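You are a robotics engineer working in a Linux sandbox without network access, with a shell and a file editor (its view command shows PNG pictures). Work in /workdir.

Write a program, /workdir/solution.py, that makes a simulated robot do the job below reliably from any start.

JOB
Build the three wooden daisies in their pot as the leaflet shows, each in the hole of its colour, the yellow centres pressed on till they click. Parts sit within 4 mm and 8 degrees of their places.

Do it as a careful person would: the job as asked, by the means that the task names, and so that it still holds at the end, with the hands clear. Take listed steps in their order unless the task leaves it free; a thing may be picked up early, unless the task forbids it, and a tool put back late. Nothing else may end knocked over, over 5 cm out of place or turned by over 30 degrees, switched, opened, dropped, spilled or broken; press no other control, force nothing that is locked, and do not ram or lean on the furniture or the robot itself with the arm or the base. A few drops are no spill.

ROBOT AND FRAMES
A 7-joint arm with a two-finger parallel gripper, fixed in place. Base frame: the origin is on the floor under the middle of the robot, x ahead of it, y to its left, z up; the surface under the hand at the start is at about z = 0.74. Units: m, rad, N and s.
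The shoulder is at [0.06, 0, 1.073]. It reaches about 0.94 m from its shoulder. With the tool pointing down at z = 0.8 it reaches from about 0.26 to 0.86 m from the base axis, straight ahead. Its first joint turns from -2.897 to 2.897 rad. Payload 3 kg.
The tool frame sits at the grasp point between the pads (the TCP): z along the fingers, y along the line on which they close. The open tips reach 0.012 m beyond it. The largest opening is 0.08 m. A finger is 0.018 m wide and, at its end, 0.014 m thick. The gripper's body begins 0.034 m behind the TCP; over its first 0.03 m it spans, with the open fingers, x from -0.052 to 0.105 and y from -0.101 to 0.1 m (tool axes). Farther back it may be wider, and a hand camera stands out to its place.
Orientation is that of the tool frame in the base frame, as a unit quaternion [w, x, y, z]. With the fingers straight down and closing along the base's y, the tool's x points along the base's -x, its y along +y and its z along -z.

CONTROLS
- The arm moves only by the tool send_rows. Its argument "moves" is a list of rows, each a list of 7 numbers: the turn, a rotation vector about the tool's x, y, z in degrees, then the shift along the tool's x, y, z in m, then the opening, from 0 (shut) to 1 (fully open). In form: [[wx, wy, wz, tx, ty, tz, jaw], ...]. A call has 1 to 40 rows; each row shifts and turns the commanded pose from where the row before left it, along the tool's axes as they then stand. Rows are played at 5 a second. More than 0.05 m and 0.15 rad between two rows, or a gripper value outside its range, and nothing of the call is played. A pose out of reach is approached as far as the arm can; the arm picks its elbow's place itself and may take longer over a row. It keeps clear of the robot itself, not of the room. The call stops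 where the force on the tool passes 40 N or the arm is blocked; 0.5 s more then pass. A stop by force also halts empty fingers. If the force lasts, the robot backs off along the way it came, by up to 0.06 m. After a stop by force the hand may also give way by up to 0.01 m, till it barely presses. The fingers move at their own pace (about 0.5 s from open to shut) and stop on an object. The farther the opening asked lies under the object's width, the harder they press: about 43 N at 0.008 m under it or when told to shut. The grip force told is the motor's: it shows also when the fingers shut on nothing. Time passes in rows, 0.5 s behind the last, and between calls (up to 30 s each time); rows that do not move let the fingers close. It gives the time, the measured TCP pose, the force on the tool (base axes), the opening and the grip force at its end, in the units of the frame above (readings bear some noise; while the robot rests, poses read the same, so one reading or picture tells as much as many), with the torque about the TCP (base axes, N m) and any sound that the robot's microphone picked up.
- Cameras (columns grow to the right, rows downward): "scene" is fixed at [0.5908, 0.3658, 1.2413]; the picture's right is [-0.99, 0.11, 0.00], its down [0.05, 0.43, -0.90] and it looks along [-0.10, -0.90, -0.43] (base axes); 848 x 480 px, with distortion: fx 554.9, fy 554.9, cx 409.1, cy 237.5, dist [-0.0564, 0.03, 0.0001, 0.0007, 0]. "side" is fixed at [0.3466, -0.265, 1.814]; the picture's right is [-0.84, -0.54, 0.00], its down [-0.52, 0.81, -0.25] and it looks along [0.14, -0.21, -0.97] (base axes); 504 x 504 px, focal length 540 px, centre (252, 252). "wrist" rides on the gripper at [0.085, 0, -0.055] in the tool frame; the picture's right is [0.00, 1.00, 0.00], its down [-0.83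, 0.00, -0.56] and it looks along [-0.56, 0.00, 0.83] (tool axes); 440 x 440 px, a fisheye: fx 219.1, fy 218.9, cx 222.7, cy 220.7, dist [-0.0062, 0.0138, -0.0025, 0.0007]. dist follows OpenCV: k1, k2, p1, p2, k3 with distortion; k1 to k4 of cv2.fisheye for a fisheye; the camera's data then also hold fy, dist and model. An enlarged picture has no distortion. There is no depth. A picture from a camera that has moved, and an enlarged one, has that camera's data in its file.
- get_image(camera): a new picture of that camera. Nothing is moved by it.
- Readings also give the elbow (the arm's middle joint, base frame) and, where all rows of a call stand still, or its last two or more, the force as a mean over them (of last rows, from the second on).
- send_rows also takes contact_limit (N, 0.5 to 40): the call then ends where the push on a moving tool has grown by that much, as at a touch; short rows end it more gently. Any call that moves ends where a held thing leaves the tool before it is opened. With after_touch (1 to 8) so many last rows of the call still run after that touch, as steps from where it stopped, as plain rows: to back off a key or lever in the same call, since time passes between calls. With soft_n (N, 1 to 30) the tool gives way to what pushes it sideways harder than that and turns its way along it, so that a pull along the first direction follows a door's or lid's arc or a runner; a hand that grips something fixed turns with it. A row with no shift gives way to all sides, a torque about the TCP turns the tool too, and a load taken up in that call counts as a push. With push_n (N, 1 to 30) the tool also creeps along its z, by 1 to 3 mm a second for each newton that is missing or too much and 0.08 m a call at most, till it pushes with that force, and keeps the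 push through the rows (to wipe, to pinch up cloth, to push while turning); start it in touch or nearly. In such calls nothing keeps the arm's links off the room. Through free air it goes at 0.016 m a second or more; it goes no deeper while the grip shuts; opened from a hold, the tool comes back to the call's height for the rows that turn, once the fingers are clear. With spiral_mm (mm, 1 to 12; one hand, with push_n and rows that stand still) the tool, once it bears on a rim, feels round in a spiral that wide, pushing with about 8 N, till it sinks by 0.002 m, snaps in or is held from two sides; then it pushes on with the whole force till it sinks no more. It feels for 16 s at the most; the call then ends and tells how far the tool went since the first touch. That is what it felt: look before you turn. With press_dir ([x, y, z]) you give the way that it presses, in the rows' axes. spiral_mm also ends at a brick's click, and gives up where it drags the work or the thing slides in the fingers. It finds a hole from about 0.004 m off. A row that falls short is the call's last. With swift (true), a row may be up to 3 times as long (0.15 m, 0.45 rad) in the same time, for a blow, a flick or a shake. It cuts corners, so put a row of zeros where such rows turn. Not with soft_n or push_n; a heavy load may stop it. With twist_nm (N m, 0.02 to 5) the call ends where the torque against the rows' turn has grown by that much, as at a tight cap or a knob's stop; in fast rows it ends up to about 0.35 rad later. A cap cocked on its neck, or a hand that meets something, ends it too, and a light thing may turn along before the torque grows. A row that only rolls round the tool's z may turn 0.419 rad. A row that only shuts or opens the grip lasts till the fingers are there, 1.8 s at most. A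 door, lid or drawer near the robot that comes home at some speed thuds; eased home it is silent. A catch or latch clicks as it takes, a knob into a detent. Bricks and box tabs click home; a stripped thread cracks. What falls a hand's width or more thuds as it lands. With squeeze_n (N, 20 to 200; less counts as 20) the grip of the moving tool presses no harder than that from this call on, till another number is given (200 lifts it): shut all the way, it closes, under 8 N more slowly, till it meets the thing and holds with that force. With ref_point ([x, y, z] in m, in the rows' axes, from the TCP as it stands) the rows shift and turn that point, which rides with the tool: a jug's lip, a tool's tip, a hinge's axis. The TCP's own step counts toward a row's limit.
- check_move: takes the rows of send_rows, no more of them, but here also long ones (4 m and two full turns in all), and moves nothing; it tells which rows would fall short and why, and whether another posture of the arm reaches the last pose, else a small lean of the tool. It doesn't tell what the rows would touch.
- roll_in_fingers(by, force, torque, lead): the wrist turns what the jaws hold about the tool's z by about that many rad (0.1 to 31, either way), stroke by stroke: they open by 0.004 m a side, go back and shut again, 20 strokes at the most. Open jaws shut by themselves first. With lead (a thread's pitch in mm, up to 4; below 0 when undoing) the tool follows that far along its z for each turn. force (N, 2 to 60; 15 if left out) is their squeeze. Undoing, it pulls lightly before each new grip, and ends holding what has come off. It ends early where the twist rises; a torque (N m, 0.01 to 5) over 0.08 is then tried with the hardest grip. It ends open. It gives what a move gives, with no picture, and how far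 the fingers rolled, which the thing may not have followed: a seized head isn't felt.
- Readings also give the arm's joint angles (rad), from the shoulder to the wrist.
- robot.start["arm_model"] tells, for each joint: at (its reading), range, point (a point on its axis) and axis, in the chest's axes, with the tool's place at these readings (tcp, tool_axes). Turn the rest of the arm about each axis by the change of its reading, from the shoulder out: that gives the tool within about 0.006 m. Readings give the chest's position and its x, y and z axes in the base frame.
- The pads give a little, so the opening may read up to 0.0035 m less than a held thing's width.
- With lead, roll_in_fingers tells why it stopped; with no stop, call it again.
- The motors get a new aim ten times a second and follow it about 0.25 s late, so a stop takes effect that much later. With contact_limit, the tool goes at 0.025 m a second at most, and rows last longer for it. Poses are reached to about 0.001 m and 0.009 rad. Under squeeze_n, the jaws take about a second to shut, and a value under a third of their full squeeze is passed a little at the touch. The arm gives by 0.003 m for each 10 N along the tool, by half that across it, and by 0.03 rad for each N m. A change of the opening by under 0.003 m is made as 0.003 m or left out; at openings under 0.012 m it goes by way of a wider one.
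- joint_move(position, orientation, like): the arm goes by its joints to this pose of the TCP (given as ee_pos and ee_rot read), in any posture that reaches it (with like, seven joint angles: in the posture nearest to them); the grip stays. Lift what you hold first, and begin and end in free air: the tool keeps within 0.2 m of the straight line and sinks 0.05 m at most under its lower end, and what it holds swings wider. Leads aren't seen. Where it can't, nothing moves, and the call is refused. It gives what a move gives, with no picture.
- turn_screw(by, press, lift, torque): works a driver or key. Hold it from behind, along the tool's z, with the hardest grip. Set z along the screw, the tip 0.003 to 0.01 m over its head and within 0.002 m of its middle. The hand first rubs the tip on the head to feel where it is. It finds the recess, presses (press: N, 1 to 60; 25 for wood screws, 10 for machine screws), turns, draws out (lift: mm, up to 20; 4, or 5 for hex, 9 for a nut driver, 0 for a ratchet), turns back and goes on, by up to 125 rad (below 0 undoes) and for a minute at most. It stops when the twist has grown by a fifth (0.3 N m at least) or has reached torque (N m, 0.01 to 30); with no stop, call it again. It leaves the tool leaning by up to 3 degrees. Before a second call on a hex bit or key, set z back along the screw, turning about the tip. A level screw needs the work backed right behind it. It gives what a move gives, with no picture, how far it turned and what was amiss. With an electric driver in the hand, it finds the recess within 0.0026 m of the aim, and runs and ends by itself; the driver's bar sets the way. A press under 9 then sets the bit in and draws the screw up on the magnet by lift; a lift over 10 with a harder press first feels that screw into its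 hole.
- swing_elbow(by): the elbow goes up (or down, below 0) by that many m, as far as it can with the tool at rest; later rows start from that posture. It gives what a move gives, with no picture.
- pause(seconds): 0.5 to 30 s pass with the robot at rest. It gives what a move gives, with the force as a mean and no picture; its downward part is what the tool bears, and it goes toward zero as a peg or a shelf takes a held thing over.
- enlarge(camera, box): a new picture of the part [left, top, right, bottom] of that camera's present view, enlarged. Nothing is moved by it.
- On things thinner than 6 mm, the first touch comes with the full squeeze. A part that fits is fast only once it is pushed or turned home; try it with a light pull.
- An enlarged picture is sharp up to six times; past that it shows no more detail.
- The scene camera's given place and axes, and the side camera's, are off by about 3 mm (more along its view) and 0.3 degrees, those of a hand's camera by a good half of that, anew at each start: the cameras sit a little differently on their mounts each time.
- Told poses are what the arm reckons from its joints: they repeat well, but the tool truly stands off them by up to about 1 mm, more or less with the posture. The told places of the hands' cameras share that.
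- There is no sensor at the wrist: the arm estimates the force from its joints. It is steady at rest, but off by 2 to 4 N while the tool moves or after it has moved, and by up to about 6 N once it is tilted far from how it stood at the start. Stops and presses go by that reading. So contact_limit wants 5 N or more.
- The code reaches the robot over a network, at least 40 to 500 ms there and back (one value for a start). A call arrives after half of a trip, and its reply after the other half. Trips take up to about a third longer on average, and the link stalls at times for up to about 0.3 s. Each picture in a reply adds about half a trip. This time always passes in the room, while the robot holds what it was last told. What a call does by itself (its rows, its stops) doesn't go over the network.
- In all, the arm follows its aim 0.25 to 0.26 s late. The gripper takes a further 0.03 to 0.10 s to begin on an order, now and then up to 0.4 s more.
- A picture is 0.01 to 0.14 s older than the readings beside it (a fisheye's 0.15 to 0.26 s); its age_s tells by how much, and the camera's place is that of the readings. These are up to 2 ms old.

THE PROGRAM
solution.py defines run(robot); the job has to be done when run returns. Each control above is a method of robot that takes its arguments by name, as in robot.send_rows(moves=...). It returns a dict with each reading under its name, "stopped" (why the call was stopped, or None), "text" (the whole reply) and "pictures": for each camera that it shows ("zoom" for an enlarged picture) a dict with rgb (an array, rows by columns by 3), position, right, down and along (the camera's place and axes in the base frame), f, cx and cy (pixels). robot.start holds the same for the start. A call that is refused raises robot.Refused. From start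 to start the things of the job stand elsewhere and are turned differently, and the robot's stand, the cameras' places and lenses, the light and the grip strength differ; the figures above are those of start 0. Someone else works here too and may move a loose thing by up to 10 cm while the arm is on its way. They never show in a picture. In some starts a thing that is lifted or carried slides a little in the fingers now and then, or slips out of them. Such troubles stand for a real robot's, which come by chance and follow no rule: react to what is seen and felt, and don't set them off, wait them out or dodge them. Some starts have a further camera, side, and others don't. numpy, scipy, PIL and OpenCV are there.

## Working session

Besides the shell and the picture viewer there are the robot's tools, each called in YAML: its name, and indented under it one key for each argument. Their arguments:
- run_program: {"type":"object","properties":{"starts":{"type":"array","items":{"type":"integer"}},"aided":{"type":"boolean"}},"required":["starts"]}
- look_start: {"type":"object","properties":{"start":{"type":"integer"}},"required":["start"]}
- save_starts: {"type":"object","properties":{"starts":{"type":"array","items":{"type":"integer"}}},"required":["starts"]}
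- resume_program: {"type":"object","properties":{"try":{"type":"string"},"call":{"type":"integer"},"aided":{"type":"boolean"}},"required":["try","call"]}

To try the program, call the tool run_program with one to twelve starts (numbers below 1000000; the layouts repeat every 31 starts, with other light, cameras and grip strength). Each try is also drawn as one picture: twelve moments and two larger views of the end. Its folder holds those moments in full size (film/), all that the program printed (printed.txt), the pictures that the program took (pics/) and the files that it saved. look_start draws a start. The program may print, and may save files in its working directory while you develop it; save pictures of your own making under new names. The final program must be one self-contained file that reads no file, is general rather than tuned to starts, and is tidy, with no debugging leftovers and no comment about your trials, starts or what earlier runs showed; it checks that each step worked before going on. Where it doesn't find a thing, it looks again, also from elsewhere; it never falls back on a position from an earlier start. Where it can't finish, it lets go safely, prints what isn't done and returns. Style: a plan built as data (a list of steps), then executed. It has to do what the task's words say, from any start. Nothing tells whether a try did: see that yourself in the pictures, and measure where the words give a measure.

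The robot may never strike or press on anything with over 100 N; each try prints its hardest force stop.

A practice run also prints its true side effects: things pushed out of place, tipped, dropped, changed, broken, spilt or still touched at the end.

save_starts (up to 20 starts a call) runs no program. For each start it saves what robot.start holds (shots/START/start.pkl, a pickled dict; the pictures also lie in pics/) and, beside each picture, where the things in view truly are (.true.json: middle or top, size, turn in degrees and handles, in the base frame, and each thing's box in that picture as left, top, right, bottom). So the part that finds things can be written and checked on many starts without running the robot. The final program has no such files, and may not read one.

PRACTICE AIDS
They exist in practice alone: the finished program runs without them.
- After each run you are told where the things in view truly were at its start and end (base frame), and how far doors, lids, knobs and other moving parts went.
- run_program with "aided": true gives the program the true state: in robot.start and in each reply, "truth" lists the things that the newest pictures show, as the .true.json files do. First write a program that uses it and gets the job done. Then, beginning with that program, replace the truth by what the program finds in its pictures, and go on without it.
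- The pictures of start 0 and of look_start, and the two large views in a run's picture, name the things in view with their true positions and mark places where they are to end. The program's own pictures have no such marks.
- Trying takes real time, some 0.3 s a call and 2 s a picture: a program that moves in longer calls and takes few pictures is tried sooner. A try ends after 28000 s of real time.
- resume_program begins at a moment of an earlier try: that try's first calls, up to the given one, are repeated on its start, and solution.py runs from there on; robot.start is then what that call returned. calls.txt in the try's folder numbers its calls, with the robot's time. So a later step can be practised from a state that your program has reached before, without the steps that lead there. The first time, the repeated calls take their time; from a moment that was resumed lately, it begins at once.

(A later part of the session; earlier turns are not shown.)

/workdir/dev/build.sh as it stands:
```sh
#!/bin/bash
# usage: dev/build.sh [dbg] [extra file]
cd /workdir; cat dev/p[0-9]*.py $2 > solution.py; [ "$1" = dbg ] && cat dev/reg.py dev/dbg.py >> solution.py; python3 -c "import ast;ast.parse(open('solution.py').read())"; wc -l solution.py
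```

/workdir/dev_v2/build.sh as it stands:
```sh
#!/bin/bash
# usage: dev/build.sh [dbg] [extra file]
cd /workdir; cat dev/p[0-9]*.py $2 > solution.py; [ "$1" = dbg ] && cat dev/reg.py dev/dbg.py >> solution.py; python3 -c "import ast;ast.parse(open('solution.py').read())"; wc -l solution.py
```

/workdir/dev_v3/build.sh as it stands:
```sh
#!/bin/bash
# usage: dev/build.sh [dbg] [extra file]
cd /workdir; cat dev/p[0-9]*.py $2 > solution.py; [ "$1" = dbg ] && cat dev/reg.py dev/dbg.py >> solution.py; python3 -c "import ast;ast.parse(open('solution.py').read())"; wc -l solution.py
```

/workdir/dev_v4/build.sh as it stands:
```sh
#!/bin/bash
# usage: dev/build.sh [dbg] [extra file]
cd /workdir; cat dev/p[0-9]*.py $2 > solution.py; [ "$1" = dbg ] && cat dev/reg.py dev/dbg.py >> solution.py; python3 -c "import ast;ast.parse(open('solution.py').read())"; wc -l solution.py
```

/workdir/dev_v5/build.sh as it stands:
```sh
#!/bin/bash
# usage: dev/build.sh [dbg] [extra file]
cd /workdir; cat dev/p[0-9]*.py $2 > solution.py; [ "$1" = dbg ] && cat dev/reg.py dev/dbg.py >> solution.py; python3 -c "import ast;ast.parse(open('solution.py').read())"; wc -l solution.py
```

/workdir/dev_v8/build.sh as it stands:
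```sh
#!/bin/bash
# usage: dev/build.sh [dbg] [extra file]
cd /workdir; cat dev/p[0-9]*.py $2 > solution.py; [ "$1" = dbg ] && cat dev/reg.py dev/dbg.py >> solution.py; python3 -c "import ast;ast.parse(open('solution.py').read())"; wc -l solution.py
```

run_program:
  starts: [124,125,126,127,128,129]
  aided: true

```text
start 124: the program ran to its end; ended at 666 s after 496 calls; force stops 0; side effects: none; picture: runs/034_start124/film.png
truly, at the start (base frame, m): short stem middle [0.651, -0.481, 0.804], turned -135.0 degrees; leaf sleeve middle [0.623, -0.452, 0.762], turned 70.0 degrees; large blue bloom middle [0.602, -0.562, 0.756], turned -152.0 degrees; medium stem middle [0.7, -0.431, 0.818], turned -135.0 degrees; leaf sleeve middle [0.56, -0.44, 0.762], turned 81.0 degrees; large pink bloom middle [0.224, -0.735, 0.756], turned -83.0 degrees; small white bloom middle [0.35, -0.619, 0.759], turned -135.0 degrees; long stem middle [0.75, -0.382, 0.833], turned -135.0 degrees; leaf sleeve middle [0.807, -0.347, 0.762], turned -148.0 degrees; large white bloom middle [0.325, -0.828, 0.756], turned -176.0 degrees; small pink bloom middle [0.29, -0.679, 0.759], turned -135.0 degrees; daisy centre middle [0.502, -0.332, 0.756], turned -135.0 degrees; daisy centre middle [0.552, -0.283, 0.756], turned -135.0 degrees; daisy centre middle [0.463, -0.153, 0.747], turned -117.0 degrees; daisy pot middle [0.46, -0.502, 0.777], turned -135.0 degrees
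truly, at the end (base frame, m): short stem middle [0.42, -0.512, 0.832], turned 119.0 degrees; leaf sleeve middle [0.488, -0.529, 0.818], turned 165.0 degrees; large blue bloom middle [0.42, -0.512, 0.867], turned -135.0 degrees; medium stem middle [0.47, -0.463, 0.846], turned 135.0 degrees; leaf sleeve middle [0.42, -0.512, 0.818], turned -135.0 degrees; large pink bloom middle [0.47, -0.463, 0.887], turned -135.0 degrees; small white bloom middle [0.471, -0.463, 0.898], turned 135.0 degrees; long stem middle [0.488, -0.53, 0.861], turned -90.0 degrees; leaf sleeve middle [0.47, -0.463, 0.818], turned -75.0 degrees; large white bloom middle [0.488, -0.53, 0.917], turned 81.0 degrees; small pink bloom middle [0.488, -0.531, 0.928], turned -135.0 degrees; daisy centre middle [0.47, -0.463, 0.91], turned -160.0 degrees; daisy centre middle [0.42, -0.512, 0.882], turned -11.0 degrees; daisy centre middle [0.488, -0.53, 0.94], turned -127.0 degrees; daisy pot middle [0.46, -0.502, 0.777], turned -135.0 degrees; daisy work board middle [0.474, -0.516, 0.756], turned -135.0 degrees
make room: the large blue bloom is not where it was
mount the leaf sleeve of the blue daisy: the leaf sleeve has slid in the fingers
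mount the yellow centre of the white daisy: the yellow centre has slid in the fingers
mount the yellow centre of the white daisy: the yellow centre has to be taken another way
The three daisies are built.

start 125: the program ran to its end; ended at 660 s after 459 calls; force stops 0; side effects: none; picture: runs/034_start125/film.png
truly, at the start (base frame, m): short stem middle [0.8, 0.22, 0.804], turned -90.0 degrees; leaf sleeve middle [0.799, 0.064, 0.762], turned -68.0 degrees; large blue bloom middle [0.82, -0.136, 0.756], turned -32.0 degrees; medium stem middle [0.8, 0.29, 0.818], turned -90.0 degrees; leaf sleeve middle [0.759, 0.287, 0.762], turned -100.0 degrees; large pink bloom middle [0.7, -0.297, 0.756], turned 173.0 degrees; small white bloom middle [0.685, -0.09, 0.759], turned -90.0 degrees; long stem middle [0.8, 0.36, 0.833], turned -90.0 degrees; leaf sleeve middle [0.691, 0.325, 0.762], turned -105.0 degrees; large white bloom middle [0.818, -0.292, 0.756], turned 85.0 degrees; small pink bloom middle [0.685, -0.175, 0.759], turned -90.0 degrees; daisy centre middle [0.59, 0.22, 0.756], turned -90.0 degrees; daisy centre middle [0.599, 0.309, 0.756], turned -153.0 degrees; daisy centre middle [0.488, 0.351, 0.749], turned -92.0 degrees
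truly, at the end (base frame, m): short stem middle [0.66, 0.035, 0.832], turned -105.0 degrees; leaf sleeve middle [0.66, 0.105, 0.818], turned -31.0 degrees; large blue bloom middle [0.66, 0.035, 0.867], turned -18.0 degrees; medium stem middle [0.66, 0.105, 0.846], turned -166.0 degrees; leaf sleeve middle [0.719, 0.07, 0.818], turned -150.0 degrees; large pink bloom middle [0.66, 0.104, 0.887], turned 162.0 degrees; small white bloom middle [0.66, 0.105, 0.898], turned -45.0 degrees; long stem middle [0.72, 0.07, 0.861], turned -75.0 degrees; leaf sleeve middle [0.66, 0.035, 0.818], turned -90.0 degrees; large white bloom middle [0.719, 0.07, 0.917], turned 161.0 degrees; small pink bloom middle [0.72, 0.07, 0.928], turned -46.0 degrees; daisy centre middle [0.66, 0.105, 0.91], turned -135.0 degrees; daisy centre middle [0.66, 0.035, 0.882], turned -50.0 degrees; daisy centre middle [0.72, 0.07, 0.94], turned 166.0 degrees; daisy pot middle [0.68, 0.07, 0.777], turned -90.0 degrees; daisy work board middle [0.7, 0.07, 0.756], turned -90.0 degrees
The three daisies are built.

start 126: the program ran to its end; ended at 827 s after 517 calls; force stops 0; side effects: none; picture: runs/034_start126/film.png
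truly, at the start (base frame, m): short stem middle [0.75, 0.07, 0.804], turned -90.0 degrees; leaf sleeve middle [0.745, -0.043, 0.762], turned 62.0 degrees; large blue bloom middle [0.762, -0.206, 0.756], turned 158.0 degrees; medium stem middle [0.75, 0.14, 0.818], turned -90.0 degrees; leaf sleeve middle [0.64, 0.14, 0.762], turned 0.0 degrees; large pink bloom middle [0.616, -0.394, 0.756], turned -93.0 degrees; small white bloom middle [0.635, -0.24, 0.759], turned -90.0 degrees; long stem middle [0.75, 0.21, 0.833], turned -90.0 degrees; leaf sleeve middle [0.808, 0.181, 0.762], turned 109.0 degrees; large white bloom middle [0.699, -0.402, 0.756], turned 28.0 degrees; small pink bloom middle [0.635, -0.325, 0.759], turned -90.0 degrees; daisy centre middle [0.538, -0.224, 0.756], turned -47.0 degrees; daisy centre middle [0.441, 0.206, 0.748], turned 73.0 degrees; daisy centre middle [0.338, 0.105, 0.747], turned -17.0 degrees
truly, at the end (base frame, m): short stem middle [0.61, -0.115, 0.832], turned 165.0 degrees; leaf sleeve middle [0.67, -0.08, 0.818], turned 30.0 degrees; large blue bloom middle [0.61, -0.115, 0.867], turned 162.0 degrees; medium stem middle [0.61, -0.045, 0.846], turned -180.0 degrees; leaf sleeve middle [0.61, -0.045, 0.818], turned -29.0 degrees; large pink bloom middle [0.61, -0.045, 0.887], turned -126.0 degrees; small white bloom middle [0.61, -0.045, 0.898], turned -135.0 degrees; long stem middle [0.67, -0.08, 0.861], turned -45.0 degrees; leaf sleeve middle [0.61, -0.115, 0.818], turned 90.0 degrees; large white bloom middle [0.67, -0.08, 0.917], turned 54.0 degrees; small pink bloom middle [0.67, -0.08, 0.928], turned -90.0 degrees; daisy centre middle [0.61, -0.115, 0.882], turned 119.0 degrees; daisy centre middle [0.67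, -0.08, 0.94], turned -1.0 degrees; daisy centre middle [0.61, -0.045, 0.91], turned -25.0 degrees; daisy pot middle [0.63, -0.08, 0.777], turned -90.0 degrees; daisy work board middle [0.65, -0.08, 0.756], turned -90.0 degrees
mount the yellow centre of the white daisy: the yellow centre lies otherwise than it seemed
mount the yellow centre of the white daisy: the yellow centre lies otherwise than it seemed
The three daisies are built.

start 127: the program ran to its end; ended at 731 s after 508 calls; force stops 0; side effects: none; picture: runs/034_start127/film.png
truly, at the start (base frame, m): short stem middle [0.75, 0.27, 0.804], turned -90.0 degrees; leaf sleeve middle [0.705, 0.273, 0.762], turned -57.0 degrees; large blue bloom middle [0.767, 0.106, 0.756], turned -146.0 degrees; medium stem middle [0.75, 0.34, 0.818], turned -90.0 degrees; leaf sleeve middle [0.625, 0.324, 0.762], turned -101.0 degrees; large pink bloom middle [0.69, -0.186, 0.756], turned -83.0 degrees; small white bloom middle [0.635, -0.04, 0.759], turned -90.0 degrees; long stem middle [0.75, 0.41, 0.833], turned -90.0 degrees; leaf sleeve middle [0.64, 0.459, 0.762], turned 16.0 degrees; large white bloom middle [0.682, -0.299, 0.752], turned -4.0 degrees; small pink bloom middle [0.635, -0.125, 0.759], turned -90.0 degrees; daisy centre middle [0.509, 0.083, 0.756], turned -128.0 degrees; daisy centre middle [0.53, 0.355, 0.756], turned 31.0 degrees; daisy centre middle [0.372, 0.303, 0.747], turned -115.0 degrees; daisy pot middle [0.63, 0.12, 0.777], turned -90.0 degrees
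truly, at the end (base frame, m): short stem middle [0.61, 0.085, 0.832], turned -90.0 degrees; leaf sleeve middle [0.67, 0.12, 0.818], turned 31.0 degrees; large blue bloom middle [0.609, 0.085, 0.867], turned -126.0 degrees; medium stem middle [0.61, 0.155, 0.846], turned -89.0 degrees; leaf sleeve middle [0.61, 0.085, 0.818], turned -90.0 degrees; large pink bloom middle [0.611, 0.155, 0.887], turned 54.0 degrees; small white bloom middle [0.61, 0.155, 0.898], turned -45.0 degrees; long stem middle [0.67, 0.12, 0.861], turned 151.0 degrees; leaf sleeve middle [0.61, 0.155, 0.818], turned -30.0 degrees; large white bloom middle [0.67, 0.12, 0.917], turned -18.0 degrees; small pink bloom middle [0.67, 0.12, 0.928], turned -45.0 degrees; daisy centre middle [0.61, 0.155, 0.91], turned -111.0 degrees; daisy centre middle [0.61, 0.085, 0.882], turned 115.0 degrees; daisy centre middle [0.67, 0.12, 0.94], turned -125.0 degrees; daisy pot middle [0.63, 0.12, 0.777], turned -90.0 degrees; daisy work board middle [0.65, 0.12, 0.756], turned -90.0 degrees
mount the large white bloom of the white daisy: the large white bloom lies otherwise than it seemed
mount the yellow centre of the blue daisy: the yellow centre is not where it was
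The three daisies are built.

start 128: the program ran to its end; ended at 757 s after 510 calls; force stops 0; side effects: none; picture: runs/034_start128/film.png
truly, at the start (base frame, m): short stem middle [0.75, 0.22, 0.804], turned -90.0 degrees; leaf sleeve middle [0.789, 0.095, 0.762], turned 12.0 degrees; large blue bloom middle [0.76, 0.014, 0.756], turned -37.0 degrees; medium stem middle [0.75, 0.29, 0.818], turned -90.0 degrees; leaf sleeve middle [0.694, 0.243, 0.762], turned -82.0 degrees; large pink bloom middle [0.656, -0.301, 0.756], turned -119.0 degrees; small white bloom middle [0.635, -0.09, 0.759], turned -90.0 degrees; long stem middle [0.75, 0.36, 0.833], turned -90.0 degrees; leaf sleeve middle [0.799, 0.353, 0.762], turned -24.0 degrees; large white bloom middle [0.754, -0.177, 0.756], turned 138.0 degrees; small pink bloom middle [0.635, -0.175, 0.759], turned -90.0 degrees; daisy centre middle [0.54, 0.22, 0.756], turned -90.0 degrees; daisy centre middle [0.497, 0.306, 0.756], turned -154.0 degrees; daisy centre middle [0.561, 0.435, 0.756], turned -84.0 degrees; daisy pot middle [0.63, 0.07, 0.777], turned -90.0 degrees; daisy work board middle [0.65, 0.07, 0.756], turned -90.0 degrees
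truly, at the end (base frame, m): short stem middle [0.61, 0.035, 0.832], turned 180.0 degrees; leaf sleeve middle [0.671, 0.07, 0.818], turned 29.0 degrees; large blue bloom middle [0.611, 0.035, 0.867], turned 18.0 degrees; medium stem middle [0.61, 0.105, 0.846], turned -61.0 degrees; leaf sleeve middle [0.61, 0.035, 0.818], turned -91.0 degrees; large pink bloom middle [0.61, 0.105, 0.887], turned -127.0 degrees; small white bloom middle [0.61, 0.105, 0.898], turned -46.0 degrees; long stem middle [0.67, 0.07, 0.861], turned -45.0 degrees; leaf sleeve middle [0.61, 0.105, 0.818], turned -30.0 degrees; large white bloom middle [0.67, 0.07, 0.917], turned -126.0 degrees; small pink bloom middle [0.67, 0.07, 0.928], turned -45.0 degrees; daisy centre middle [0.67, 0.07, 0.94], turned -121.0 degrees; daisy centre middle [0.61, 0.035, 0.882], turned -52.0 degrees; daisy centre middle [0.61, 0.105, 0.91], turned -126.0 degrees; daisy pot middle [0.63, 0.07, 0.777], turned -90.0 degrees; daisy work board middle [0.65, 0.07, 0.756], turned -90.0 degrees
The three daisies are built.

start 129: the program ran to its end; ended at 800 s after 497 calls; force stops 0; side effects: none; picture: runs/034_start129/film.png
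truly, at the start (base frame, m): short stem middle [0.8, 0.27, 0.804], turned -90.0 degrees; leaf sleeve middle [0.74, 0.247, 0.762], turned -5.0 degrees; large blue bloom middle [0.805, -0.052, 0.756], turned -136.0 degrees; medium stem middle [0.8, 0.34, 0.818], turned -90.0 degrees; leaf sleeve middle [0.69, 0.34, 0.762], turned 0.0 degrees; large pink bloom middle [0.82, -0.134, 0.756], turned 17.0 degrees; small white bloom middle [0.685, -0.04, 0.759], turned -90.0 degrees; long stem middle [0.8, 0.41, 0.833], turned -90.0 degrees; leaf sleeve middle [0.731, 0.456, 0.762], turned -147.0 degrees; large white bloom middle [0.682, -0.24, 0.756], turned 81.0 degrees; small pink bloom middle [0.685, -0.125, 0.759], turned -90.0 degrees; daisy centre middle [0.573, -0.038, 0.756], turned 129.0 degrees; daisy centre middle [0.557, 0.361, 0.756], turned -90.0 degrees; daisy centre middle [0.462, 0.371, 0.747], turned 90.0 degrees
truly, at the end (base frame, m): short stem middle [0.66, 0.085, 0.832], turned -165.0 degrees; leaf sleeve middle [0.72, 0.12, 0.818], turned 30.0 degrees; large blue bloom middle [0.66, 0.085, 0.867], turned 126.0 degrees; medium stem middle [0.66, 0.155, 0.846], turned -90.0 degrees; leaf sleeve middle [0.66, 0.085, 0.818], turned 90.0 degrees; large pink bloom middle [0.66, 0.155, 0.887], turned 18.0 degrees; small white bloom middle [0.66, 0.155, 0.898], turned -45.0 degrees; long stem middle [0.72, 0.12, 0.861], turned 135.0 degrees; leaf sleeve middle [0.66, 0.155, 0.818], turned 150.0 degrees; large white bloom middle [0.72, 0.12, 0.917], turned 162.0 degrees; small pink bloom middle [0.721, 0.121, 0.928], turned -44.0 degrees; daisy centre middle [0.66, 0.155, 0.91], turned 126.0 degrees; daisy centre middle [0.66, 0.085, 0.882], turned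 14.0 degrees; daisy centre middle [0.72, 0.12, 0.94], turned 111.0 degrees; daisy pot middle [0.68, 0.12, 0.777], turned -90.0 degrees; daisy work board middle [0.7, 0.12, 0.756], turned -90.0 degrees
mount the large pink bloom of the pink daisy: the large pink bloom has slid in the fingers
mount the yellow centre of the pink daisy: the yellow centre lies otherwise than it seemed
The three daisies are built.
```

```bash
cd /workdir && dev/build.sh && grep -n "open(\|truth\|pickle\|import os\|SABOT" solution.py; cp solution.py /tmp/final_a.py; cp -r dev dev_v9; md5sum solution.py
```

```text
2324 solution.py
7c09acfee8b7c1250eb843517141d813  solution.py
```

run_program:
  starts: [20,21,22,23,24,25]
  aided: false

```text
start 20: the program ran to its end; ended at 694 s after 488 calls; force stops 0; side effects: none; picture: runs/035_start20/film.png
truly, at the start (base frame, m): short stem middle [0.75, 0.07, 0.804], turned -90.0 degrees; leaf sleeve middle [0.778, 0.013, 0.762], turned 101.0 degrees; large blue bloom middle [0.779, -0.186, 0.756], turned 58.0 degrees; medium stem middle [0.75, 0.14, 0.818], turned -90.0 degrees; leaf sleeve middle [0.667, 0.105, 0.762], turned -108.0 degrees; large pink bloom middle [0.633, -0.428, 0.756], turned -150.0 degrees; small white bloom middle [0.635, -0.24, 0.759], turned -90.0 degrees; long stem middle [0.75, 0.21, 0.833], turned -90.0 degrees; leaf sleeve middle [0.632, 0.293, 0.762], turned -179.0 degrees; large white bloom middle [0.727, -0.5, 0.748], turned -18.0 degrees; small pink bloom middle [0.635, -0.325, 0.759], turned -90.0 degrees; daisy centre middle [0.54, 0.07, 0.756], turned -90.0 degrees; daisy centre middle [0.499, 0.202, 0.756], turned -143.0 degrees; daisy centre middle [0.56, 0.204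, 0.756], turned -22.0 degrees
truly, at the end (base frame, m): short stem middle [0.61, -0.115, 0.832], turned 165.0 degrees; leaf sleeve middle [0.67, -0.08, 0.818], turned 30.0 degrees; large blue bloom middle [0.61, -0.115, 0.867], turned 90.0 degrees; medium stem middle [0.61, -0.045, 0.846], turned -135.0 degrees; leaf sleeve middle [0.61, -0.115, 0.818], turned -88.0 degrees; large pink bloom middle [0.61, -0.045, 0.887], turned -126.0 degrees; small white bloom middle [0.61, -0.045, 0.898], turned -180.0 degrees; long stem middle [0.67, -0.08, 0.861], turned 180.0 degrees; leaf sleeve middle [0.61, -0.045, 0.818], turned 151.0 degrees; large white bloom middle [0.67, -0.08, 0.917], turned -54.0 degrees; small pink bloom middle [0.67, -0.079, 0.928], turned -90.0 degrees; daisy centre middle [0.67, -0.08, 0.94], turned -103.0 degrees; daisy centre middle [0.61, -0.045, 0.91], turned 172.0 degrees; daisy centre middle [0.61, -0.115, 0.882], turned 99.0 degrees; daisy pot middle [0.63, -0.08, 0.777], turned -90.0 degrees; daisy work board middle [0.65, -0.08, 0.756], turned -90.0 degrees
mount the leaf sleeve of the white daisy: the leaf sleeve is not where it was
mount the large white bloom of the white daisy: the white stem does not show
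The three daisies are built.

start 21: the program ran to its end; ended at 769 s after 552 calls; force stops 0; side effects: none; picture: runs/035_start21/film.png
truly, at the start (base frame, m): short stem middle [0.8, 0.27, 0.804], turned -90.0 degrees; leaf sleeve middle [0.81, 0.206, 0.762], turned 96.0 degrees; large blue bloom middle [0.755, -0.033, 0.756], turned 34.0 degrees; medium stem middle [0.8, 0.34, 0.818], turned -90.0 degrees; leaf sleeve middle [0.753, 0.298, 0.762], turned -121.0 degrees; large pink bloom middle [0.841, -0.173, 0.756], turned -143.0 degrees; small white bloom middle [0.685, -0.04, 0.759], turned -90.0 degrees; long stem middle [0.8, 0.41, 0.833], turned -90.0 degrees; leaf sleeve middle [0.724, 0.491, 0.762], turned -114.0 degrees; large white bloom middle [0.79, -0.301, 0.748], turned 8.0 degrees; small pink bloom middle [0.685, -0.125, 0.759], turned -90.0 degrees; daisy centre middle [0.599, -0.001, 0.756], turned 153.0 degrees; daisy centre middle [0.598, 0.372, 0.756], turned 166.0 degrees; daisy centre middle [0.533, 0.383, 0.756], turned 155.0 degrees
truly, at the end (base frame, m): short stem middle [0.66, 0.085, 0.832], turned -104.0 degrees; leaf sleeve middle [0.66, 0.155, 0.818], turned 150.0 degrees; large blue bloom middle [0.659, 0.085, 0.867], turned 126.0 degrees; medium stem middle [0.66, 0.155, 0.846], turned -89.0 degrees; leaf sleeve middle [0.72, 0.121, 0.818], turned -149.0 degrees; large pink bloom middle [0.66, 0.156, 0.887], turned -162.0 degrees; small white bloom middle [0.66, 0.155, 0.898], turned -45.0 degrees; long stem middle [0.72, 0.121, 0.861], turned 135.0 degrees; leaf sleeve middle [0.66, 0.085, 0.818], turned -90.0 degrees; large white bloom middle [0.72, 0.121, 0.917], turned 91.0 degrees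; small pink bloom middle [0.72, 0.121, 0.928], turned -44.0 degrees; daisy centre middle [0.72, 0.121, 0.94], turned 166.0 degrees; daisy centre middle [0.66, 0.155, 0.91], turned 122.0 degrees; daisy centre middle [0.659, 0.085, 0.882], turned -107.0 degrees; daisy pot middle [0.68, 0.12, 0.777], turned -90.0 degrees; daisy work board middle [0.7, 0.12, 0.756], turned -90.0 degrees
mount the leaf sleeve of the blue daisy: the leaf sleeve is not where it was
mount the large white bloom of the white daisy: lifting the large white bloom: stopped in row 6: the held thing left the tool; the commanded pose is now the measured one
mount the yellow centre of the blue daisy: the yellow centre lies otherwise than it seemed
The three daisies are built.

start 22: the program ran to its end; ended at 633 s after 484 calls; force stops 0; side effects: none; picture: runs/035_start22/film.png
truly, at the start (base frame, m): short stem middle [0.75, 0.12, 0.804], turned -90.0 degrees; leaf sleeve middle [0.773, 0.071, 0.762], turned 11.0 degrees; large blue bloom middle [0.71, -0.152, 0.756], turned 103.0 degrees; medium stem middle [0.75, 0.19, 0.818], turned -90.0 degrees; leaf sleeve middle [0.626, 0.135, 0.762], turned -93.0 degrees; large pink bloom middle [0.75, -0.431, 0.756], turned 68.0 degrees; small white bloom middle [0.635, -0.19, 0.759], turned -90.0 degrees; long stem middle [0.75, 0.26, 0.833], turned -90.0 degrees; leaf sleeve middle [0.672, 0.222, 0.762], turned 160.0 degrees; large white bloom middle [0.647, -0.346, 0.756], turned -159.0 degrees; small pink bloom middle [0.635, -0.275, 0.759], turned -90.0 degrees; daisy centre middle [0.54, 0.12, 0.756], turned -90.0 degrees; daisy centre middle [0.556, 0.281, 0.756], turned -89.0 degrees; daisy centre middle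 [0.516, 0.235, 0.756], turned 168.0 degrees; daisy pot middle [0.63, -0.03, 0.777], turned -90.0 degrees
truly, at the end (base frame, m): short stem middle [0.61, -0.065, 0.832], turned -135.0 degrees; leaf sleeve middle [0.669, -0.03, 0.818], turned 30.0 degrees; large blue bloom middle [0.61, -0.065, 0.867], turned 90.0 degrees; medium stem middle [0.61, 0.005, 0.846], turned -120.0 degrees; leaf sleeve middle [0.61, 0.004, 0.818], turned 148.0 degrees; large pink bloom middle [0.61, 0.004, 0.887], turned 126.0 degrees; small white bloom middle [0.61, 0.005, 0.898], turned -135.0 degrees; long stem middle [0.67, -0.03, 0.861], turned -105.0 degrees; leaf sleeve middle [0.61, -0.065, 0.818], turned 90.0 degrees; large white bloom middle [0.67, -0.03, 0.917], turned -90.0 degrees; small pink bloom middle [0.67, -0.03, 0.928], turned -90.0 degrees; daisy centre middle [0.67, -0.03, 0.94], turned -102.0 degrees; daisy centre middle [0.61, -0.065, 0.882], turned 15.0 degrees; daisy centre middle [0.61, 0.005, 0.91], turned 123.0 degrees; daisy pot middle [0.63, -0.03, 0.777], turned -90.0 degrees; daisy work board middle [0.65, -0.03, 0.756], turned -90.0 degrees
The three daisies are built.

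start 23: the program ran to its end; ended at 717 s after 498 calls; force stops 0; side effects: none; picture: runs/035_start23/film.png
truly, at the start (base frame, m): short stem middle [0.8, 0.17, 0.804], turned -90.0 degrees; leaf sleeve middle [0.813, 0.037, 0.762], turned -51.0 degrees; large blue bloom middle [0.796, -0.038, 0.756], turned 67.0 degrees; medium stem middle [0.8, 0.24, 0.818], turned -90.0 degrees; leaf sleeve middle [0.761, 0.131, 0.762], turned 98.0 degrees; large pink bloom middle [0.78, -0.215, 0.756], turned -90.0 degrees; small white bloom middle [0.685, -0.14, 0.759], turned -90.0 degrees; long stem middle [0.8, 0.31, 0.833], turned -90.0 degrees; leaf sleeve middle [0.817, 0.351, 0.762], turned -178.0 degrees; large white bloom middle [0.757, -0.341, 0.756], turned 162.0 degrees; small pink bloom middle [0.685, -0.225, 0.759], turned -90.0 degrees; daisy centre middle [0.605, -0.115, 0.756], turned 131.0 degrees; daisy centre middle [0.607, 0.397, 0.756], turned 135.0 degrees; daisy centre middle [0.52, 0.283, 0.747], turned 59.0 degrees; daisy pot middle [0.68, 0.02, 0.777], turned -90.0 degrees; daisy work board middle [0.7, 0.02, 0.756], turned -90.0 degrees
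truly, at the end (base frame, m): short stem middle [0.66, -0.015, 0.832], turned -165.0 degrees; leaf sleeve middle [0.66, -0.015, 0.818], turned 89.0 degrees; large blue bloom middle [0.66, -0.015, 0.867], turned 54.0 degrees; medium stem middle [0.66, 0.055, 0.846], turned 174.0 degrees; leaf sleeve middle [0.66, 0.055, 0.818], turned 149.0 degrees; large pink bloom middle [0.66, 0.055, 0.887], turned -54.0 degrees; small white bloom middle [0.66, 0.055, 0.898], turned -45.0 degrees; long stem middle [0.72, 0.02, 0.861], turned 165.0 degrees; leaf sleeve middle [0.72, 0.021, 0.818], turned 30.0 degrees; large white bloom middle [0.72, 0.021, 0.917], turned -162.0 degrees; small pink bloom middle [0.72, 0.02, 0.928], turned -45.0 degrees; daisy centre middle [0.66, 0.055, 0.91], turned 134.0 degrees; daisy centre middle [0.66, -0.015, 0.882], turned -100.0 degrees; daisy centre middle [0.72, 0.02, 0.94], turned 101.0 degrees; daisy pot middle [0.68, 0.02, 0.777], turned -90.0 degrees; daisy work board middle [0.7, 0.02, 0.756], turned -90.0 degrees
mount the yellow centre of the blue daisy: the fingers did not close on the yellow centre
The three daisies are built.

start 24: the program ran to its end; ended at 718 s after 537 calls; force stops 0; side effects: none; picture: runs/035_start24/film.png
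truly, at the start (base frame, m): short stem middle [0.8, 0.17, 0.804], turned -90.0 degrees; leaf sleeve middle [0.788, 0.034, 0.762], turned -20.0 degrees; large blue bloom middle [0.807, -0.09, 0.756], turned 166.0 degrees; medium stem middle [0.8, 0.24, 0.818], turned -90.0 degrees; leaf sleeve middle [0.689, 0.227, 0.762], turned -25.0 degrees; large pink bloom middle [0.78, -0.215, 0.756], turned -90.0 degrees; small white bloom middle [0.685, -0.14, 0.759], turned -90.0 degrees; long stem middle [0.8, 0.31, 0.833], turned -90.0 degrees; leaf sleeve middle [0.798, 0.36, 0.762], turned 20.0 degrees; large white bloom middle [0.822, -0.304, 0.756], turned 99.0 degrees; small pink bloom middle [0.685, -0.225, 0.759], turned -90.0 degrees; daisy centre middle [0.632, -0.11, 0.756], turned -101.0 degrees; daisy centre middle [0.61, 0.316, 0.756], turned -73.0 degrees; daisy centre middle [0.605, 0.357, 0.756], turned 69.0 degrees; daisy pot middle [0.68, 0.02, 0.777], turned -90.0 degrees; daisy work board middle [0.7, 0.02, 0.756], turned -90.0 degrees
truly, at the end (base frame, m): short stem middle [0.66, -0.015, 0.832], turned -105.0 degrees; leaf sleeve middle [0.72, 0.02, 0.818], turned 30.0 degrees; large blue bloom middle [0.659, -0.015, 0.867], turned 162.0 degrees; medium stem middle [0.66, 0.055, 0.846], turned -91.0 degrees; leaf sleeve middle [0.659, -0.015, 0.818], turned -91.0 degrees; large pink bloom middle [0.66, 0.055, 0.887], turned -90.0 degrees; small white bloom middle [0.66, 0.055, 0.898], turned -45.0 degrees; long stem middle [0.72, 0.02, 0.861], turned 166.0 degrees; leaf sleeve middle [0.659, 0.055, 0.818], turned -29.0 degrees; large white bloom middle [0.72, 0.02, 0.917], turned 18.0 degrees; small pink bloom middle [0.72, 0.02, 0.928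], turned -46.0 degrees; daisy centre middle [0.72, 0.02, 0.94], turned -88.0 degrees; daisy centre middle [0.66, 0.055, 0.91], turned -117.0 degrees; daisy centre middle [0.66, -0.015, 0.882], turned 173.0 degrees; daisy pot middle [0.68, 0.02, 0.777], turned -90.0 degrees; daisy work board middle [0.7, 0.02, 0.756], turned -90.0 degrees
mount the yellow centre of the blue daisy: the fingers did not close on the yellow centre
The three daisies are built.

start 25: the program ran to its end; ended at 1016 s after 684 calls; force stops 0; side effects: none; picture: runs/035_start25/film.png
truly, at the start (base frame, m): short stem middle [0.75, 0.12, 0.804], turned -90.0 degrees; leaf sleeve middle [0.78, -0.095, 0.762], turned 24.0 degrees; large blue bloom middle [0.753, -0.226, 0.756], turned 33.0 degrees; medium stem middle [0.75, 0.19, 0.818], turned -90.0 degrees; leaf sleeve middle [0.764, 0.022, 0.762], turned 34.0 degrees; large pink bloom middle [0.804, -0.353, 0.756], turned -172.0 degrees; small white bloom middle [0.635, -0.19, 0.759], turned -90.0 degrees; long stem middle [0.75, 0.26, 0.833], turned -90.0 degrees; leaf sleeve middle [0.717, 0.293, 0.762], turned 161.0 degrees; large white bloom middle [0.723, -0.403, 0.756], turned 162.0 degrees; small pink bloom middle [0.635, -0.275, 0.759], turned -90.0 degrees; daisy centre middle [0.54, 0.12, 0.756], turned -90.0 degrees; daisy centre middle [0.54, 0.19, 0.756], turned -90.0 degrees; daisy centre middle [0.562, 0.347, 0.756], turned 146.0 degrees; daisy pot middle [0.63, -0.03, 0.777], turned -90.0 degrees; daisy work board middle [0.65, -0.03, 0.756], turned -90.0 degrees
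truly, at the end (base frame, m): short stem middle [0.61, -0.065, 0.832], turned 179.0 degrees; leaf sleeve middle [0.67, -0.03, 0.818], turned 29.0 degrees; large blue bloom middle [0.609, -0.066, 0.867], turned 18.0 degrees; medium stem middle [0.61, 0.005, 0.846], turned -180.0 degrees; leaf sleeve middle [0.61, 0.005, 0.818], turned 148.0 degrees; large pink bloom middle [0.61, 0.004, 0.887], turned 163.0 degrees; small white bloom middle [0.61, 0.005, 0.898], turned -180.0 degrees; long stem middle [0.67, -0.03, 0.861], turned -29.0 degrees; leaf sleeve middle [0.61, -0.065, 0.818], turned 90.0 degrees; large white bloom middle [0.671, -0.03, 0.917], turned -162.0 degrees; small pink bloom middle [0.671, -0.03, 0.928], turned -90.0 degrees; daisy centre middle [0.671, -0.03, 0.94], turned -105.0 degrees; daisy centre middle [0.61, 0.005, 0.91], turned -135.0 degrees; daisy centre middle [0.61, -0.065, 0.882], turned -108.0 degrees; daisy pot middle [0.63, -0.03, 0.777], turned -90.0 degrees; daisy work board middle [0.65, -0.03, 0.756], turned -90.0 degrees
truly, parts that move: light switch rocker turns from -7 (shut) to 7 (open) degrees: 7 at the start, 7 to 7 on the way, 7 at the end
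The three daisies are built.
```

View /workdir/runs/035_start25/film.png

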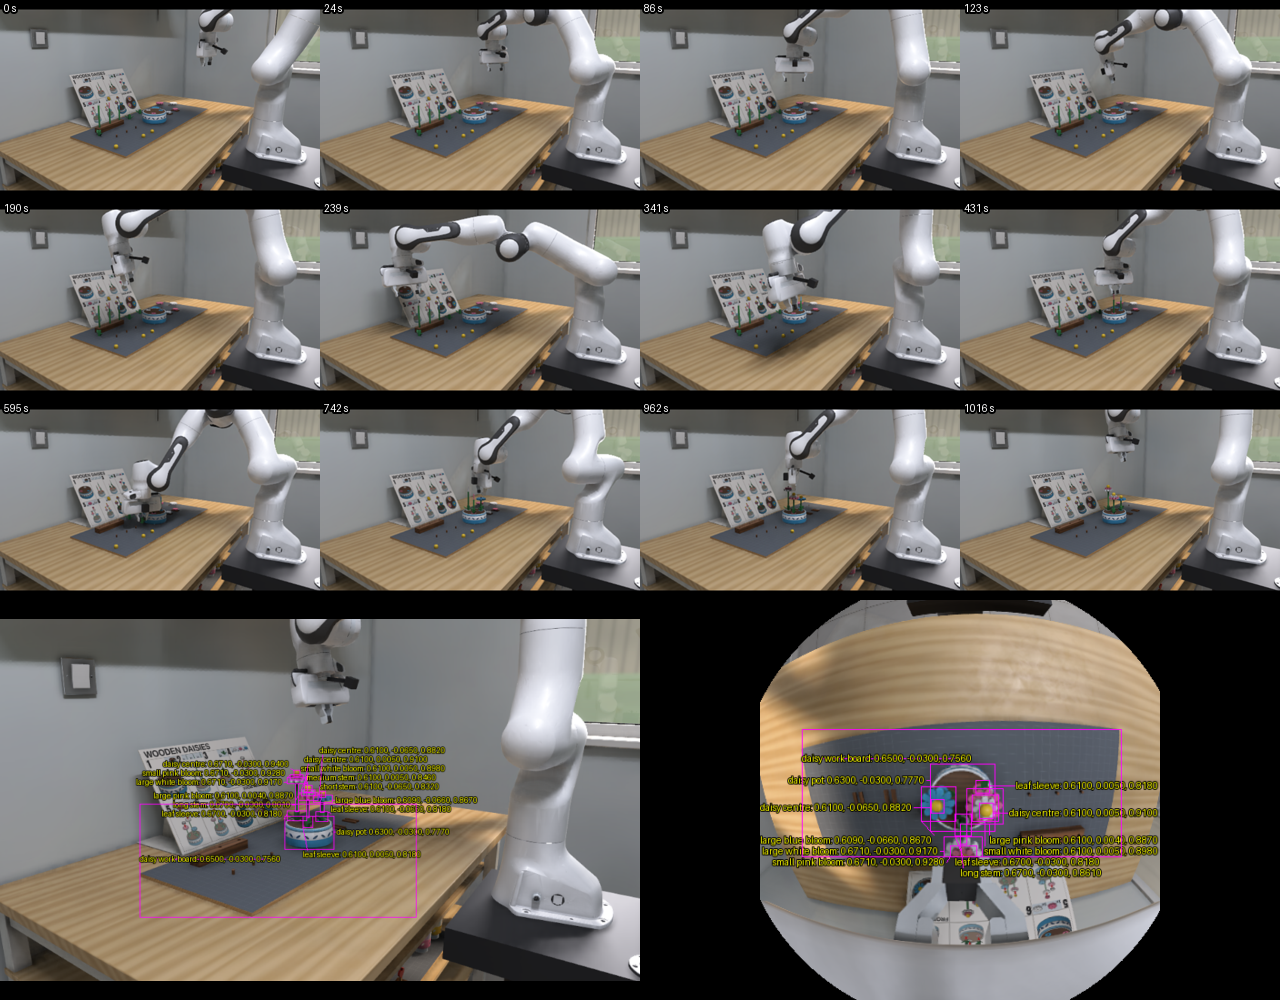

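```bash
cd /workdir && ls runs/035_start23 runs/035_start23/pics | head -20; head -c 600 runs/035_start23/calls.txt; echo; grep -n "squeeze" runs/035_start23/calls.txt | tail -32 | cut -c1-220
```

```text
runs/035_start23:
calls.txt
film
film.png
pics
printed.txt
solution.py

runs/035_start23/pics:
000_scene.json
000_scene.png
000_side.json
000_side.png
000_wrist.json
000_wrist.png
002_wrist.json
002_wrist.png
004_wrist.json
004_wrist.png
005_zoom.json
1 0.8 s send_rows
2 1.1 s get_image
3 3.5 s send_rows
4 3.8 s get_image
5 4.2 s enlarge
6 7.0 s send_rows
7 7.3 s enlarge
8 7.6 s enlarge
9 8.0 s get_image
10 8.3 s enlarge
11 11.0 s send_rows
12 11.3 s get_image
13 11.6 s enlarge
14 12.0 s enlarge
15 12.3 s enlarge
16 12.7 s enlarge
17 15.5 s send_rows
18 15.8 s get_image
19 16.1 s enlarge
20 16.5 s enlarge
21 16.8 s enlarge
22 17.2 s enlarge
23 20.4 s send_rows
24 20.7 s get_image
25 21.5 s enlarge
26 21.8 s enlarge
27 22.3 s enlarge
28 22.7 s enlarge
29 23.0 s get_image
30 23.4 s get_image
31 23.7 s enlarge
32 24.1 s enlarge
33 27.4 s send_
```

run_program:
  starts: [26,27,28,29,30]
  aided: false

```text
start 26: the program ran to its end; ended at 605 s after 474 calls; force stops 0; side effects: none; picture: runs/036_start26/film.png
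truly, at the start (base frame, m): short stem middle [0.75, 0.12, 0.804], turned -90.0 degrees; leaf sleeve middle [0.66, 0.098, 0.762], turned 3.0 degrees; large blue bloom middle [0.702, -0.183, 0.756], turned 59.0 degrees; medium stem middle [0.75, 0.19, 0.818], turned -90.0 degrees; leaf sleeve middle [0.78, 0.029, 0.762], turned -166.0 degrees; large pink bloom middle [0.758, -0.266, 0.756], turned -157.0 degrees; small white bloom middle [0.635, -0.19, 0.759], turned -90.0 degrees; long stem middle [0.75, 0.26, 0.833], turned -90.0 degrees; leaf sleeve middle [0.768, 0.353, 0.762], turned 129.0 degrees; large white bloom middle [0.832, -0.375, 0.748], turned 133.0 degrees; small pink bloom middle [0.635, -0.275, 0.759], turned -90.0 degrees; daisy centre middle [0.54, 0.12, 0.756], turned -90.0 degrees; daisy centre middle [0.492, 0.223, 0.756], turned 51.0 degrees; daisy centre middle [0.521, 0.257, 0.756], turned 2.0 degrees
truly, at the end (base frame, m): short stem middle [0.61, -0.065, 0.832], turned -106.0 degrees; leaf sleeve middle [0.67, -0.031, 0.818], turned 32.0 degrees; large blue bloom middle [0.61, -0.065, 0.867], turned 54.0 degrees; medium stem middle [0.61, 0.006, 0.846], turned -105.0 degrees; leaf sleeve middle [0.61, 0.005, 0.818], turned -30.0 degrees; large pink bloom middle [0.61, 0.005, 0.887], turned -162.0 degrees; small white bloom middle [0.61, 0.006, 0.898], turned -135.0 degrees; long stem middle [0.67, -0.03, 0.861], turned -75.0 degrees; leaf sleeve middle [0.61, -0.065, 0.818], turned 89.0 degrees; large white bloom middle [0.67, -0.03, 0.917], turned 18.0 degrees; small pink bloom middle [0.67, -0.03, 0.928], turned -90.0 degrees; daisy centre middle [0.61, 0.006, 0.91], turned -118.0 degrees; daisy centre middle [0.67, -0.03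, 0.94], turned 27.0 degrees; daisy centre middle [0.61, -0.065, 0.882], turned 107.0 degrees; daisy pot middle [0.63, -0.03, 0.777], turned -90.0 degrees; daisy work board middle [0.65, -0.03, 0.756], turned -90.0 degrees
mount the yellow centre of the white daisy: the yellow centre is not where it was
The three daisies are built.

start 27: the program ran to its end; ended at 631 s after 494 calls; force stops 0; side effects: none; picture: runs/036_start27/film.png
truly, at the start (base frame, m): short stem middle [0.75, 0.12, 0.804], turned -90.0 degrees; leaf sleeve middle [0.651, 0.082, 0.762], turned -86.0 degrees; large blue bloom middle [0.767, -0.162, 0.756], turned -161.0 degrees; medium stem middle [0.75, 0.19, 0.818], turned -90.0 degrees; leaf sleeve middle [0.742, 0.048, 0.762], turned -49.0 degrees; large pink bloom middle [0.654, -0.338, 0.756], turned 83.0 degrees; small white bloom middle [0.635, -0.19, 0.759], turned -90.0 degrees; long stem middle [0.75, 0.26, 0.833], turned -90.0 degrees; leaf sleeve middle [0.68, 0.344, 0.762], turned -74.0 degrees; large white bloom middle [0.765, -0.365, 0.756], turned -91.0 degrees; small pink bloom middle [0.635, -0.275, 0.759], turned -90.0 degrees; daisy centre middle [0.557, -0.153, 0.756], turned 89.0 degrees; daisy centre middle [0.45, 0.222, 0.749], turned 36.0 degrees; daisy centre middle [0.5, 0.251, 0.756], turned 153.0 degrees
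truly, at the end (base frame, m): short stem middle [0.61, -0.065, 0.832], turned -180.0 degrees; leaf sleeve middle [0.61, 0.004, 0.818], turned -32.0 degrees; large blue bloom middle [0.61, -0.065, 0.867], turned -126.0 degrees; medium stem middle [0.61, 0.005, 0.846], turned -165.0 degrees; leaf sleeve middle [0.671, -0.03, 0.818], turned 30.0 degrees; large pink bloom middle [0.61, 0.005, 0.887], turned 55.0 degrees; small white bloom middle [0.61, 0.005, 0.898], turned -45.0 degrees; long stem middle [0.67, -0.03, 0.861], turned -178.0 degrees; leaf sleeve middle [0.61, -0.065, 0.818], turned -90.0 degrees; large white bloom middle [0.67, -0.031, 0.917], turned -161.0 degrees; small pink bloom middle [0.67, -0.031, 0.928], turned -33.0 degrees; daisy centre middle [0.61, -0.065, 0.882], turned -121.0 degrees; daisy centre middle [0.67, -0.031, 0.94], turned -101.0 degrees; daisy centre middle [0.61, 0.005, 0.91], turned 105.0 degrees; daisy pot middle [0.63, -0.03, 0.777], turned -90.0 degrees; daisy work board middle [0.65, -0.03, 0.756], turned -90.0 degrees
The three daisies are built.

start 28: the program ran to its end; ended at 675 s after 478 calls; force stops 0; side effects: none; picture: runs/036_start28/film.png
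truly, at the start (base frame, m): short stem middle [0.75, 0.17, 0.804], turned -90.0 degrees; leaf sleeve middle [0.8, 0.23, 0.762], turned 75.0 degrees; large blue bloom middle [0.75, -0.09, 0.756], turned 8.0 degrees; medium stem middle [0.75, 0.24, 0.818], turned -90.0 degrees; leaf sleeve middle [0.77, 0.09, 0.762], turned -131.0 degrees; large pink bloom middle [0.832, -0.319, 0.748], turned 26.0 degrees; small white bloom middle [0.635, -0.14, 0.759], turned -90.0 degrees; long stem middle [0.75, 0.31, 0.833], turned -90.0 degrees; leaf sleeve middle [0.684, 0.402, 0.762], turned 63.0 degrees; large white bloom middle [0.73, -0.215, 0.756], turned 92.0 degrees; small pink bloom middle [0.635, -0.225, 0.759], turned -90.0 degrees; daisy centre middle [0.53, -0.08, 0.756], turned -64.0 degrees; daisy centre middle [0.411, 0.292, 0.747], turned 92.0 degrees; daisy centre middle [0.524, 0.277, 0.756], turned 19.0 degrees; daisy pot middle [0.63, 0.02, 0.777], turned -90.0 degrees; daisy work board middle [0.65, 0.02, 0.756], turned -90.0 degrees
truly, at the end (base frame, m): short stem middle [0.61, -0.015, 0.832], turned 180.0 degrees; leaf sleeve middle [0.67, 0.02, 0.818], turned 31.0 degrees; large blue bloom middle [0.609, -0.015, 0.867], turned -18.0 degrees; medium stem middle [0.61, 0.055, 0.846], turned 180.0 degrees; leaf sleeve middle [0.611, 0.055, 0.818], turned -30.0 degrees; large pink bloom middle [0.61, 0.055, 0.887], turned -54.0 degrees; small white bloom middle [0.611, 0.055, 0.898], turned -45.0 degrees; long stem middle [0.67, 0.02, 0.861], turned -45.0 degrees; leaf sleeve middle [0.61, -0.015, 0.818], turned 90.0 degrees; large white bloom middle [0.669, 0.02, 0.917], turned 126.0 degrees; small pink bloom middle [0.669, 0.021, 0.928],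 turned -90.0 degrees; daisy centre middle [0.61, 0.055, 0.91], turned -66.0 degrees; daisy centre middle [0.669, 0.02, 0.94], turned 81.0 degrees; daisy centre middle [0.61, -0.015, 0.882], turned 127.0 degrees; daisy pot middle [0.63, 0.02, 0.777], turned -90.0 degrees; daisy work board middle [0.65, 0.02, 0.756], turned -90.0 degrees
mount the large blue bloom of the blue daisy: the large blue bloom has slid in the fingers
mount the yellow centre of the pink daisy: the yellow centre lies otherwise than it seemed
The three daisies are built.

start 29: the program ran to its end; ended at 649 s after 513 calls; force stops 0; side effects: none; picture: runs/036_start29/film.png
truly, at the start (base frame, m): short stem middle [0.75, 0.22, 0.804], turned -90.0 degrees; leaf sleeve middle [0.701, 0.246, 0.762], turned -140.0 degrees; large blue bloom middle [0.763, 0.101, 0.756], turned 151.0 degrees; medium stem middle [0.75, 0.29, 0.818], turned -90.0 degrees; leaf sleeve middle [0.788, 0.269, 0.762], turned 90.0 degrees; large pink bloom middle [0.757, -0.225, 0.756], turned -66.0 degrees; small white bloom middle [0.635, -0.09, 0.759], turned -90.0 degrees; long stem middle [0.75, 0.36, 0.833], turned -90.0 degrees; leaf sleeve middle [0.766, 0.442, 0.762], turned 32.0 degrees; large white bloom middle [0.654, -0.318, 0.756], turned 107.0 degrees; small pink bloom middle [0.635, -0.175, 0.759], turned -90.0 degrees; daisy centre middle [0.53, -0.041, 0.756], turned -30.0 degrees; daisy centre middle [0.488, 0.35, 0.756], turned -106.0 degrees; daisy centre middle [0.419, 0.323, 0.747], turned 176.0 degrees; daisy pot middle [0.63, 0.07, 0.777], turned -90.0 degrees; daisy work board middle [0.65, 0.07, 0.756], turned -90.0 degrees
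truly, at the end (base frame, m): short stem middle [0.61, 0.035, 0.832], turned 177.0 degrees; leaf sleeve middle [0.61, 0.035, 0.818], turned -90.0 degrees; large blue bloom middle [0.61, 0.034, 0.867], turned 17.0 degrees; medium stem middle [0.61, 0.105, 0.846], turned -166.0 degrees; leaf sleeve middle [0.67, 0.07, 0.818], turned 29.0 degrees; large pink bloom middle [0.61, 0.105, 0.887], turned -90.0 degrees; small white bloom middle [0.61, 0.104, 0.898], turned -46.0 degrees; long stem middle [0.67, 0.07, 0.861], turned -46.0 degrees; leaf sleeve middle [0.61, 0.104, 0.818], turned -33.0 degrees; large white bloom middle [0.67, 0.07, 0.917], turned 162.0 degrees; small pink bloom middle [0.67, 0.071, 0.928], turned -48.0 degrees; daisy centre middle [0.61, 0.105, 0.91], turned -34.0 degrees; daisy centre middle [0.61, 0.035, 0.882], turned -19.0 degrees; daisy centre middle [0.67, 0.07, 0.94], turned 165.0 degrees; daisy pot middle [0.63, 0.07, 0.777], turned -90.0 degrees; daisy work board middle [0.65, 0.07, 0.756], turned -90.0 degrees
mount the yellow centre of the pink daisy: the yellow centre lies otherwise than it seemed
The three daisies are built.

start 30: the program ran to its end; ended at 587 s after 474 calls; force stops 0; side effects: none; picture: runs/036_start30/film.png
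truly, at the start (base frame, m): short stem middle [0.75, 0.17, 0.804], turned -90.0 degrees; leaf sleeve middle [0.758, 0.056, 0.762], turned 47.0 degrees; large blue bloom middle [0.698, -0.115, 0.756], turned 176.0 degrees; medium stem middle [0.75, 0.24, 0.818], turned -90.0 degrees; leaf sleeve middle [0.779, -0.007, 0.762], turned -166.0 degrees; large pink bloom middle [0.641, -0.325, 0.756], turned 52.0 degrees; small white bloom middle [0.635, -0.14, 0.759], turned -90.0 degrees; long stem middle [0.75, 0.31, 0.833], turned -90.0 degrees; leaf sleeve middle [0.694, 0.259, 0.762], turned -132.0 degrees; large white bloom middle [0.765, -0.312, 0.756], turned 164.0 degrees; small pink bloom middle [0.635, -0.225, 0.759], turned -90.0 degrees; daisy centre middle [0.54, 0.17, 0.756], turned -90.0 degrees; daisy centre middle [0.532, 0.257, 0.756], turned 30.0 degrees; daisy centre middle [0.453, 0.313, 0.747], turned 17.0 degrees; daisy pot middle [0.63, 0.02, 0.777], turned -90.0 degrees; daisy work board middle [0.65, 0.02, 0.756], turned -90.0 degrees
truly, at the end (base frame, m): short stem middle [0.61, -0.015, 0.832], turned -105.0 degrees; leaf sleeve middle [0.61, 0.056, 0.818], turned 150.0 degrees; large blue bloom middle [0.61, -0.015, 0.867], turned 126.0 degrees; medium stem middle [0.61, 0.056, 0.846], turned 170.0 degrees; leaf sleeve middle [0.67, 0.02, 0.818], turned -150.0 degrees; large pink bloom middle [0.61, 0.055, 0.887], turned 54.0 degrees; small white bloom middle [0.61, 0.055, 0.898], turned -45.0 degrees; long stem middle [0.67, 0.02, 0.861], turned -120.0 degrees; leaf sleeve middle [0.61, -0.015, 0.818], turned -90.0 degrees; large white bloom middle [0.67, 0.02, 0.917], turned -126.0 degrees; small pink bloom middle [0.67, 0.02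, 0.928], turned -45.0 degrees; daisy centre middle [0.61, 0.056, 0.91], turned -115.0 degrees; daisy centre middle [0.61, -0.015, 0.882], turned 137.0 degrees; daisy centre middle [0.67, 0.02, 0.94], turned 55.0 degrees; daisy pot middle [0.63, 0.02, 0.777], turned -90.0 degrees; daisy work board middle [0.65, 0.02, 0.756], turned -90.0 degrees
mount the yellow centre of the white daisy: the yellow centre lies otherwise than it seemed
The three daisies are built.
```

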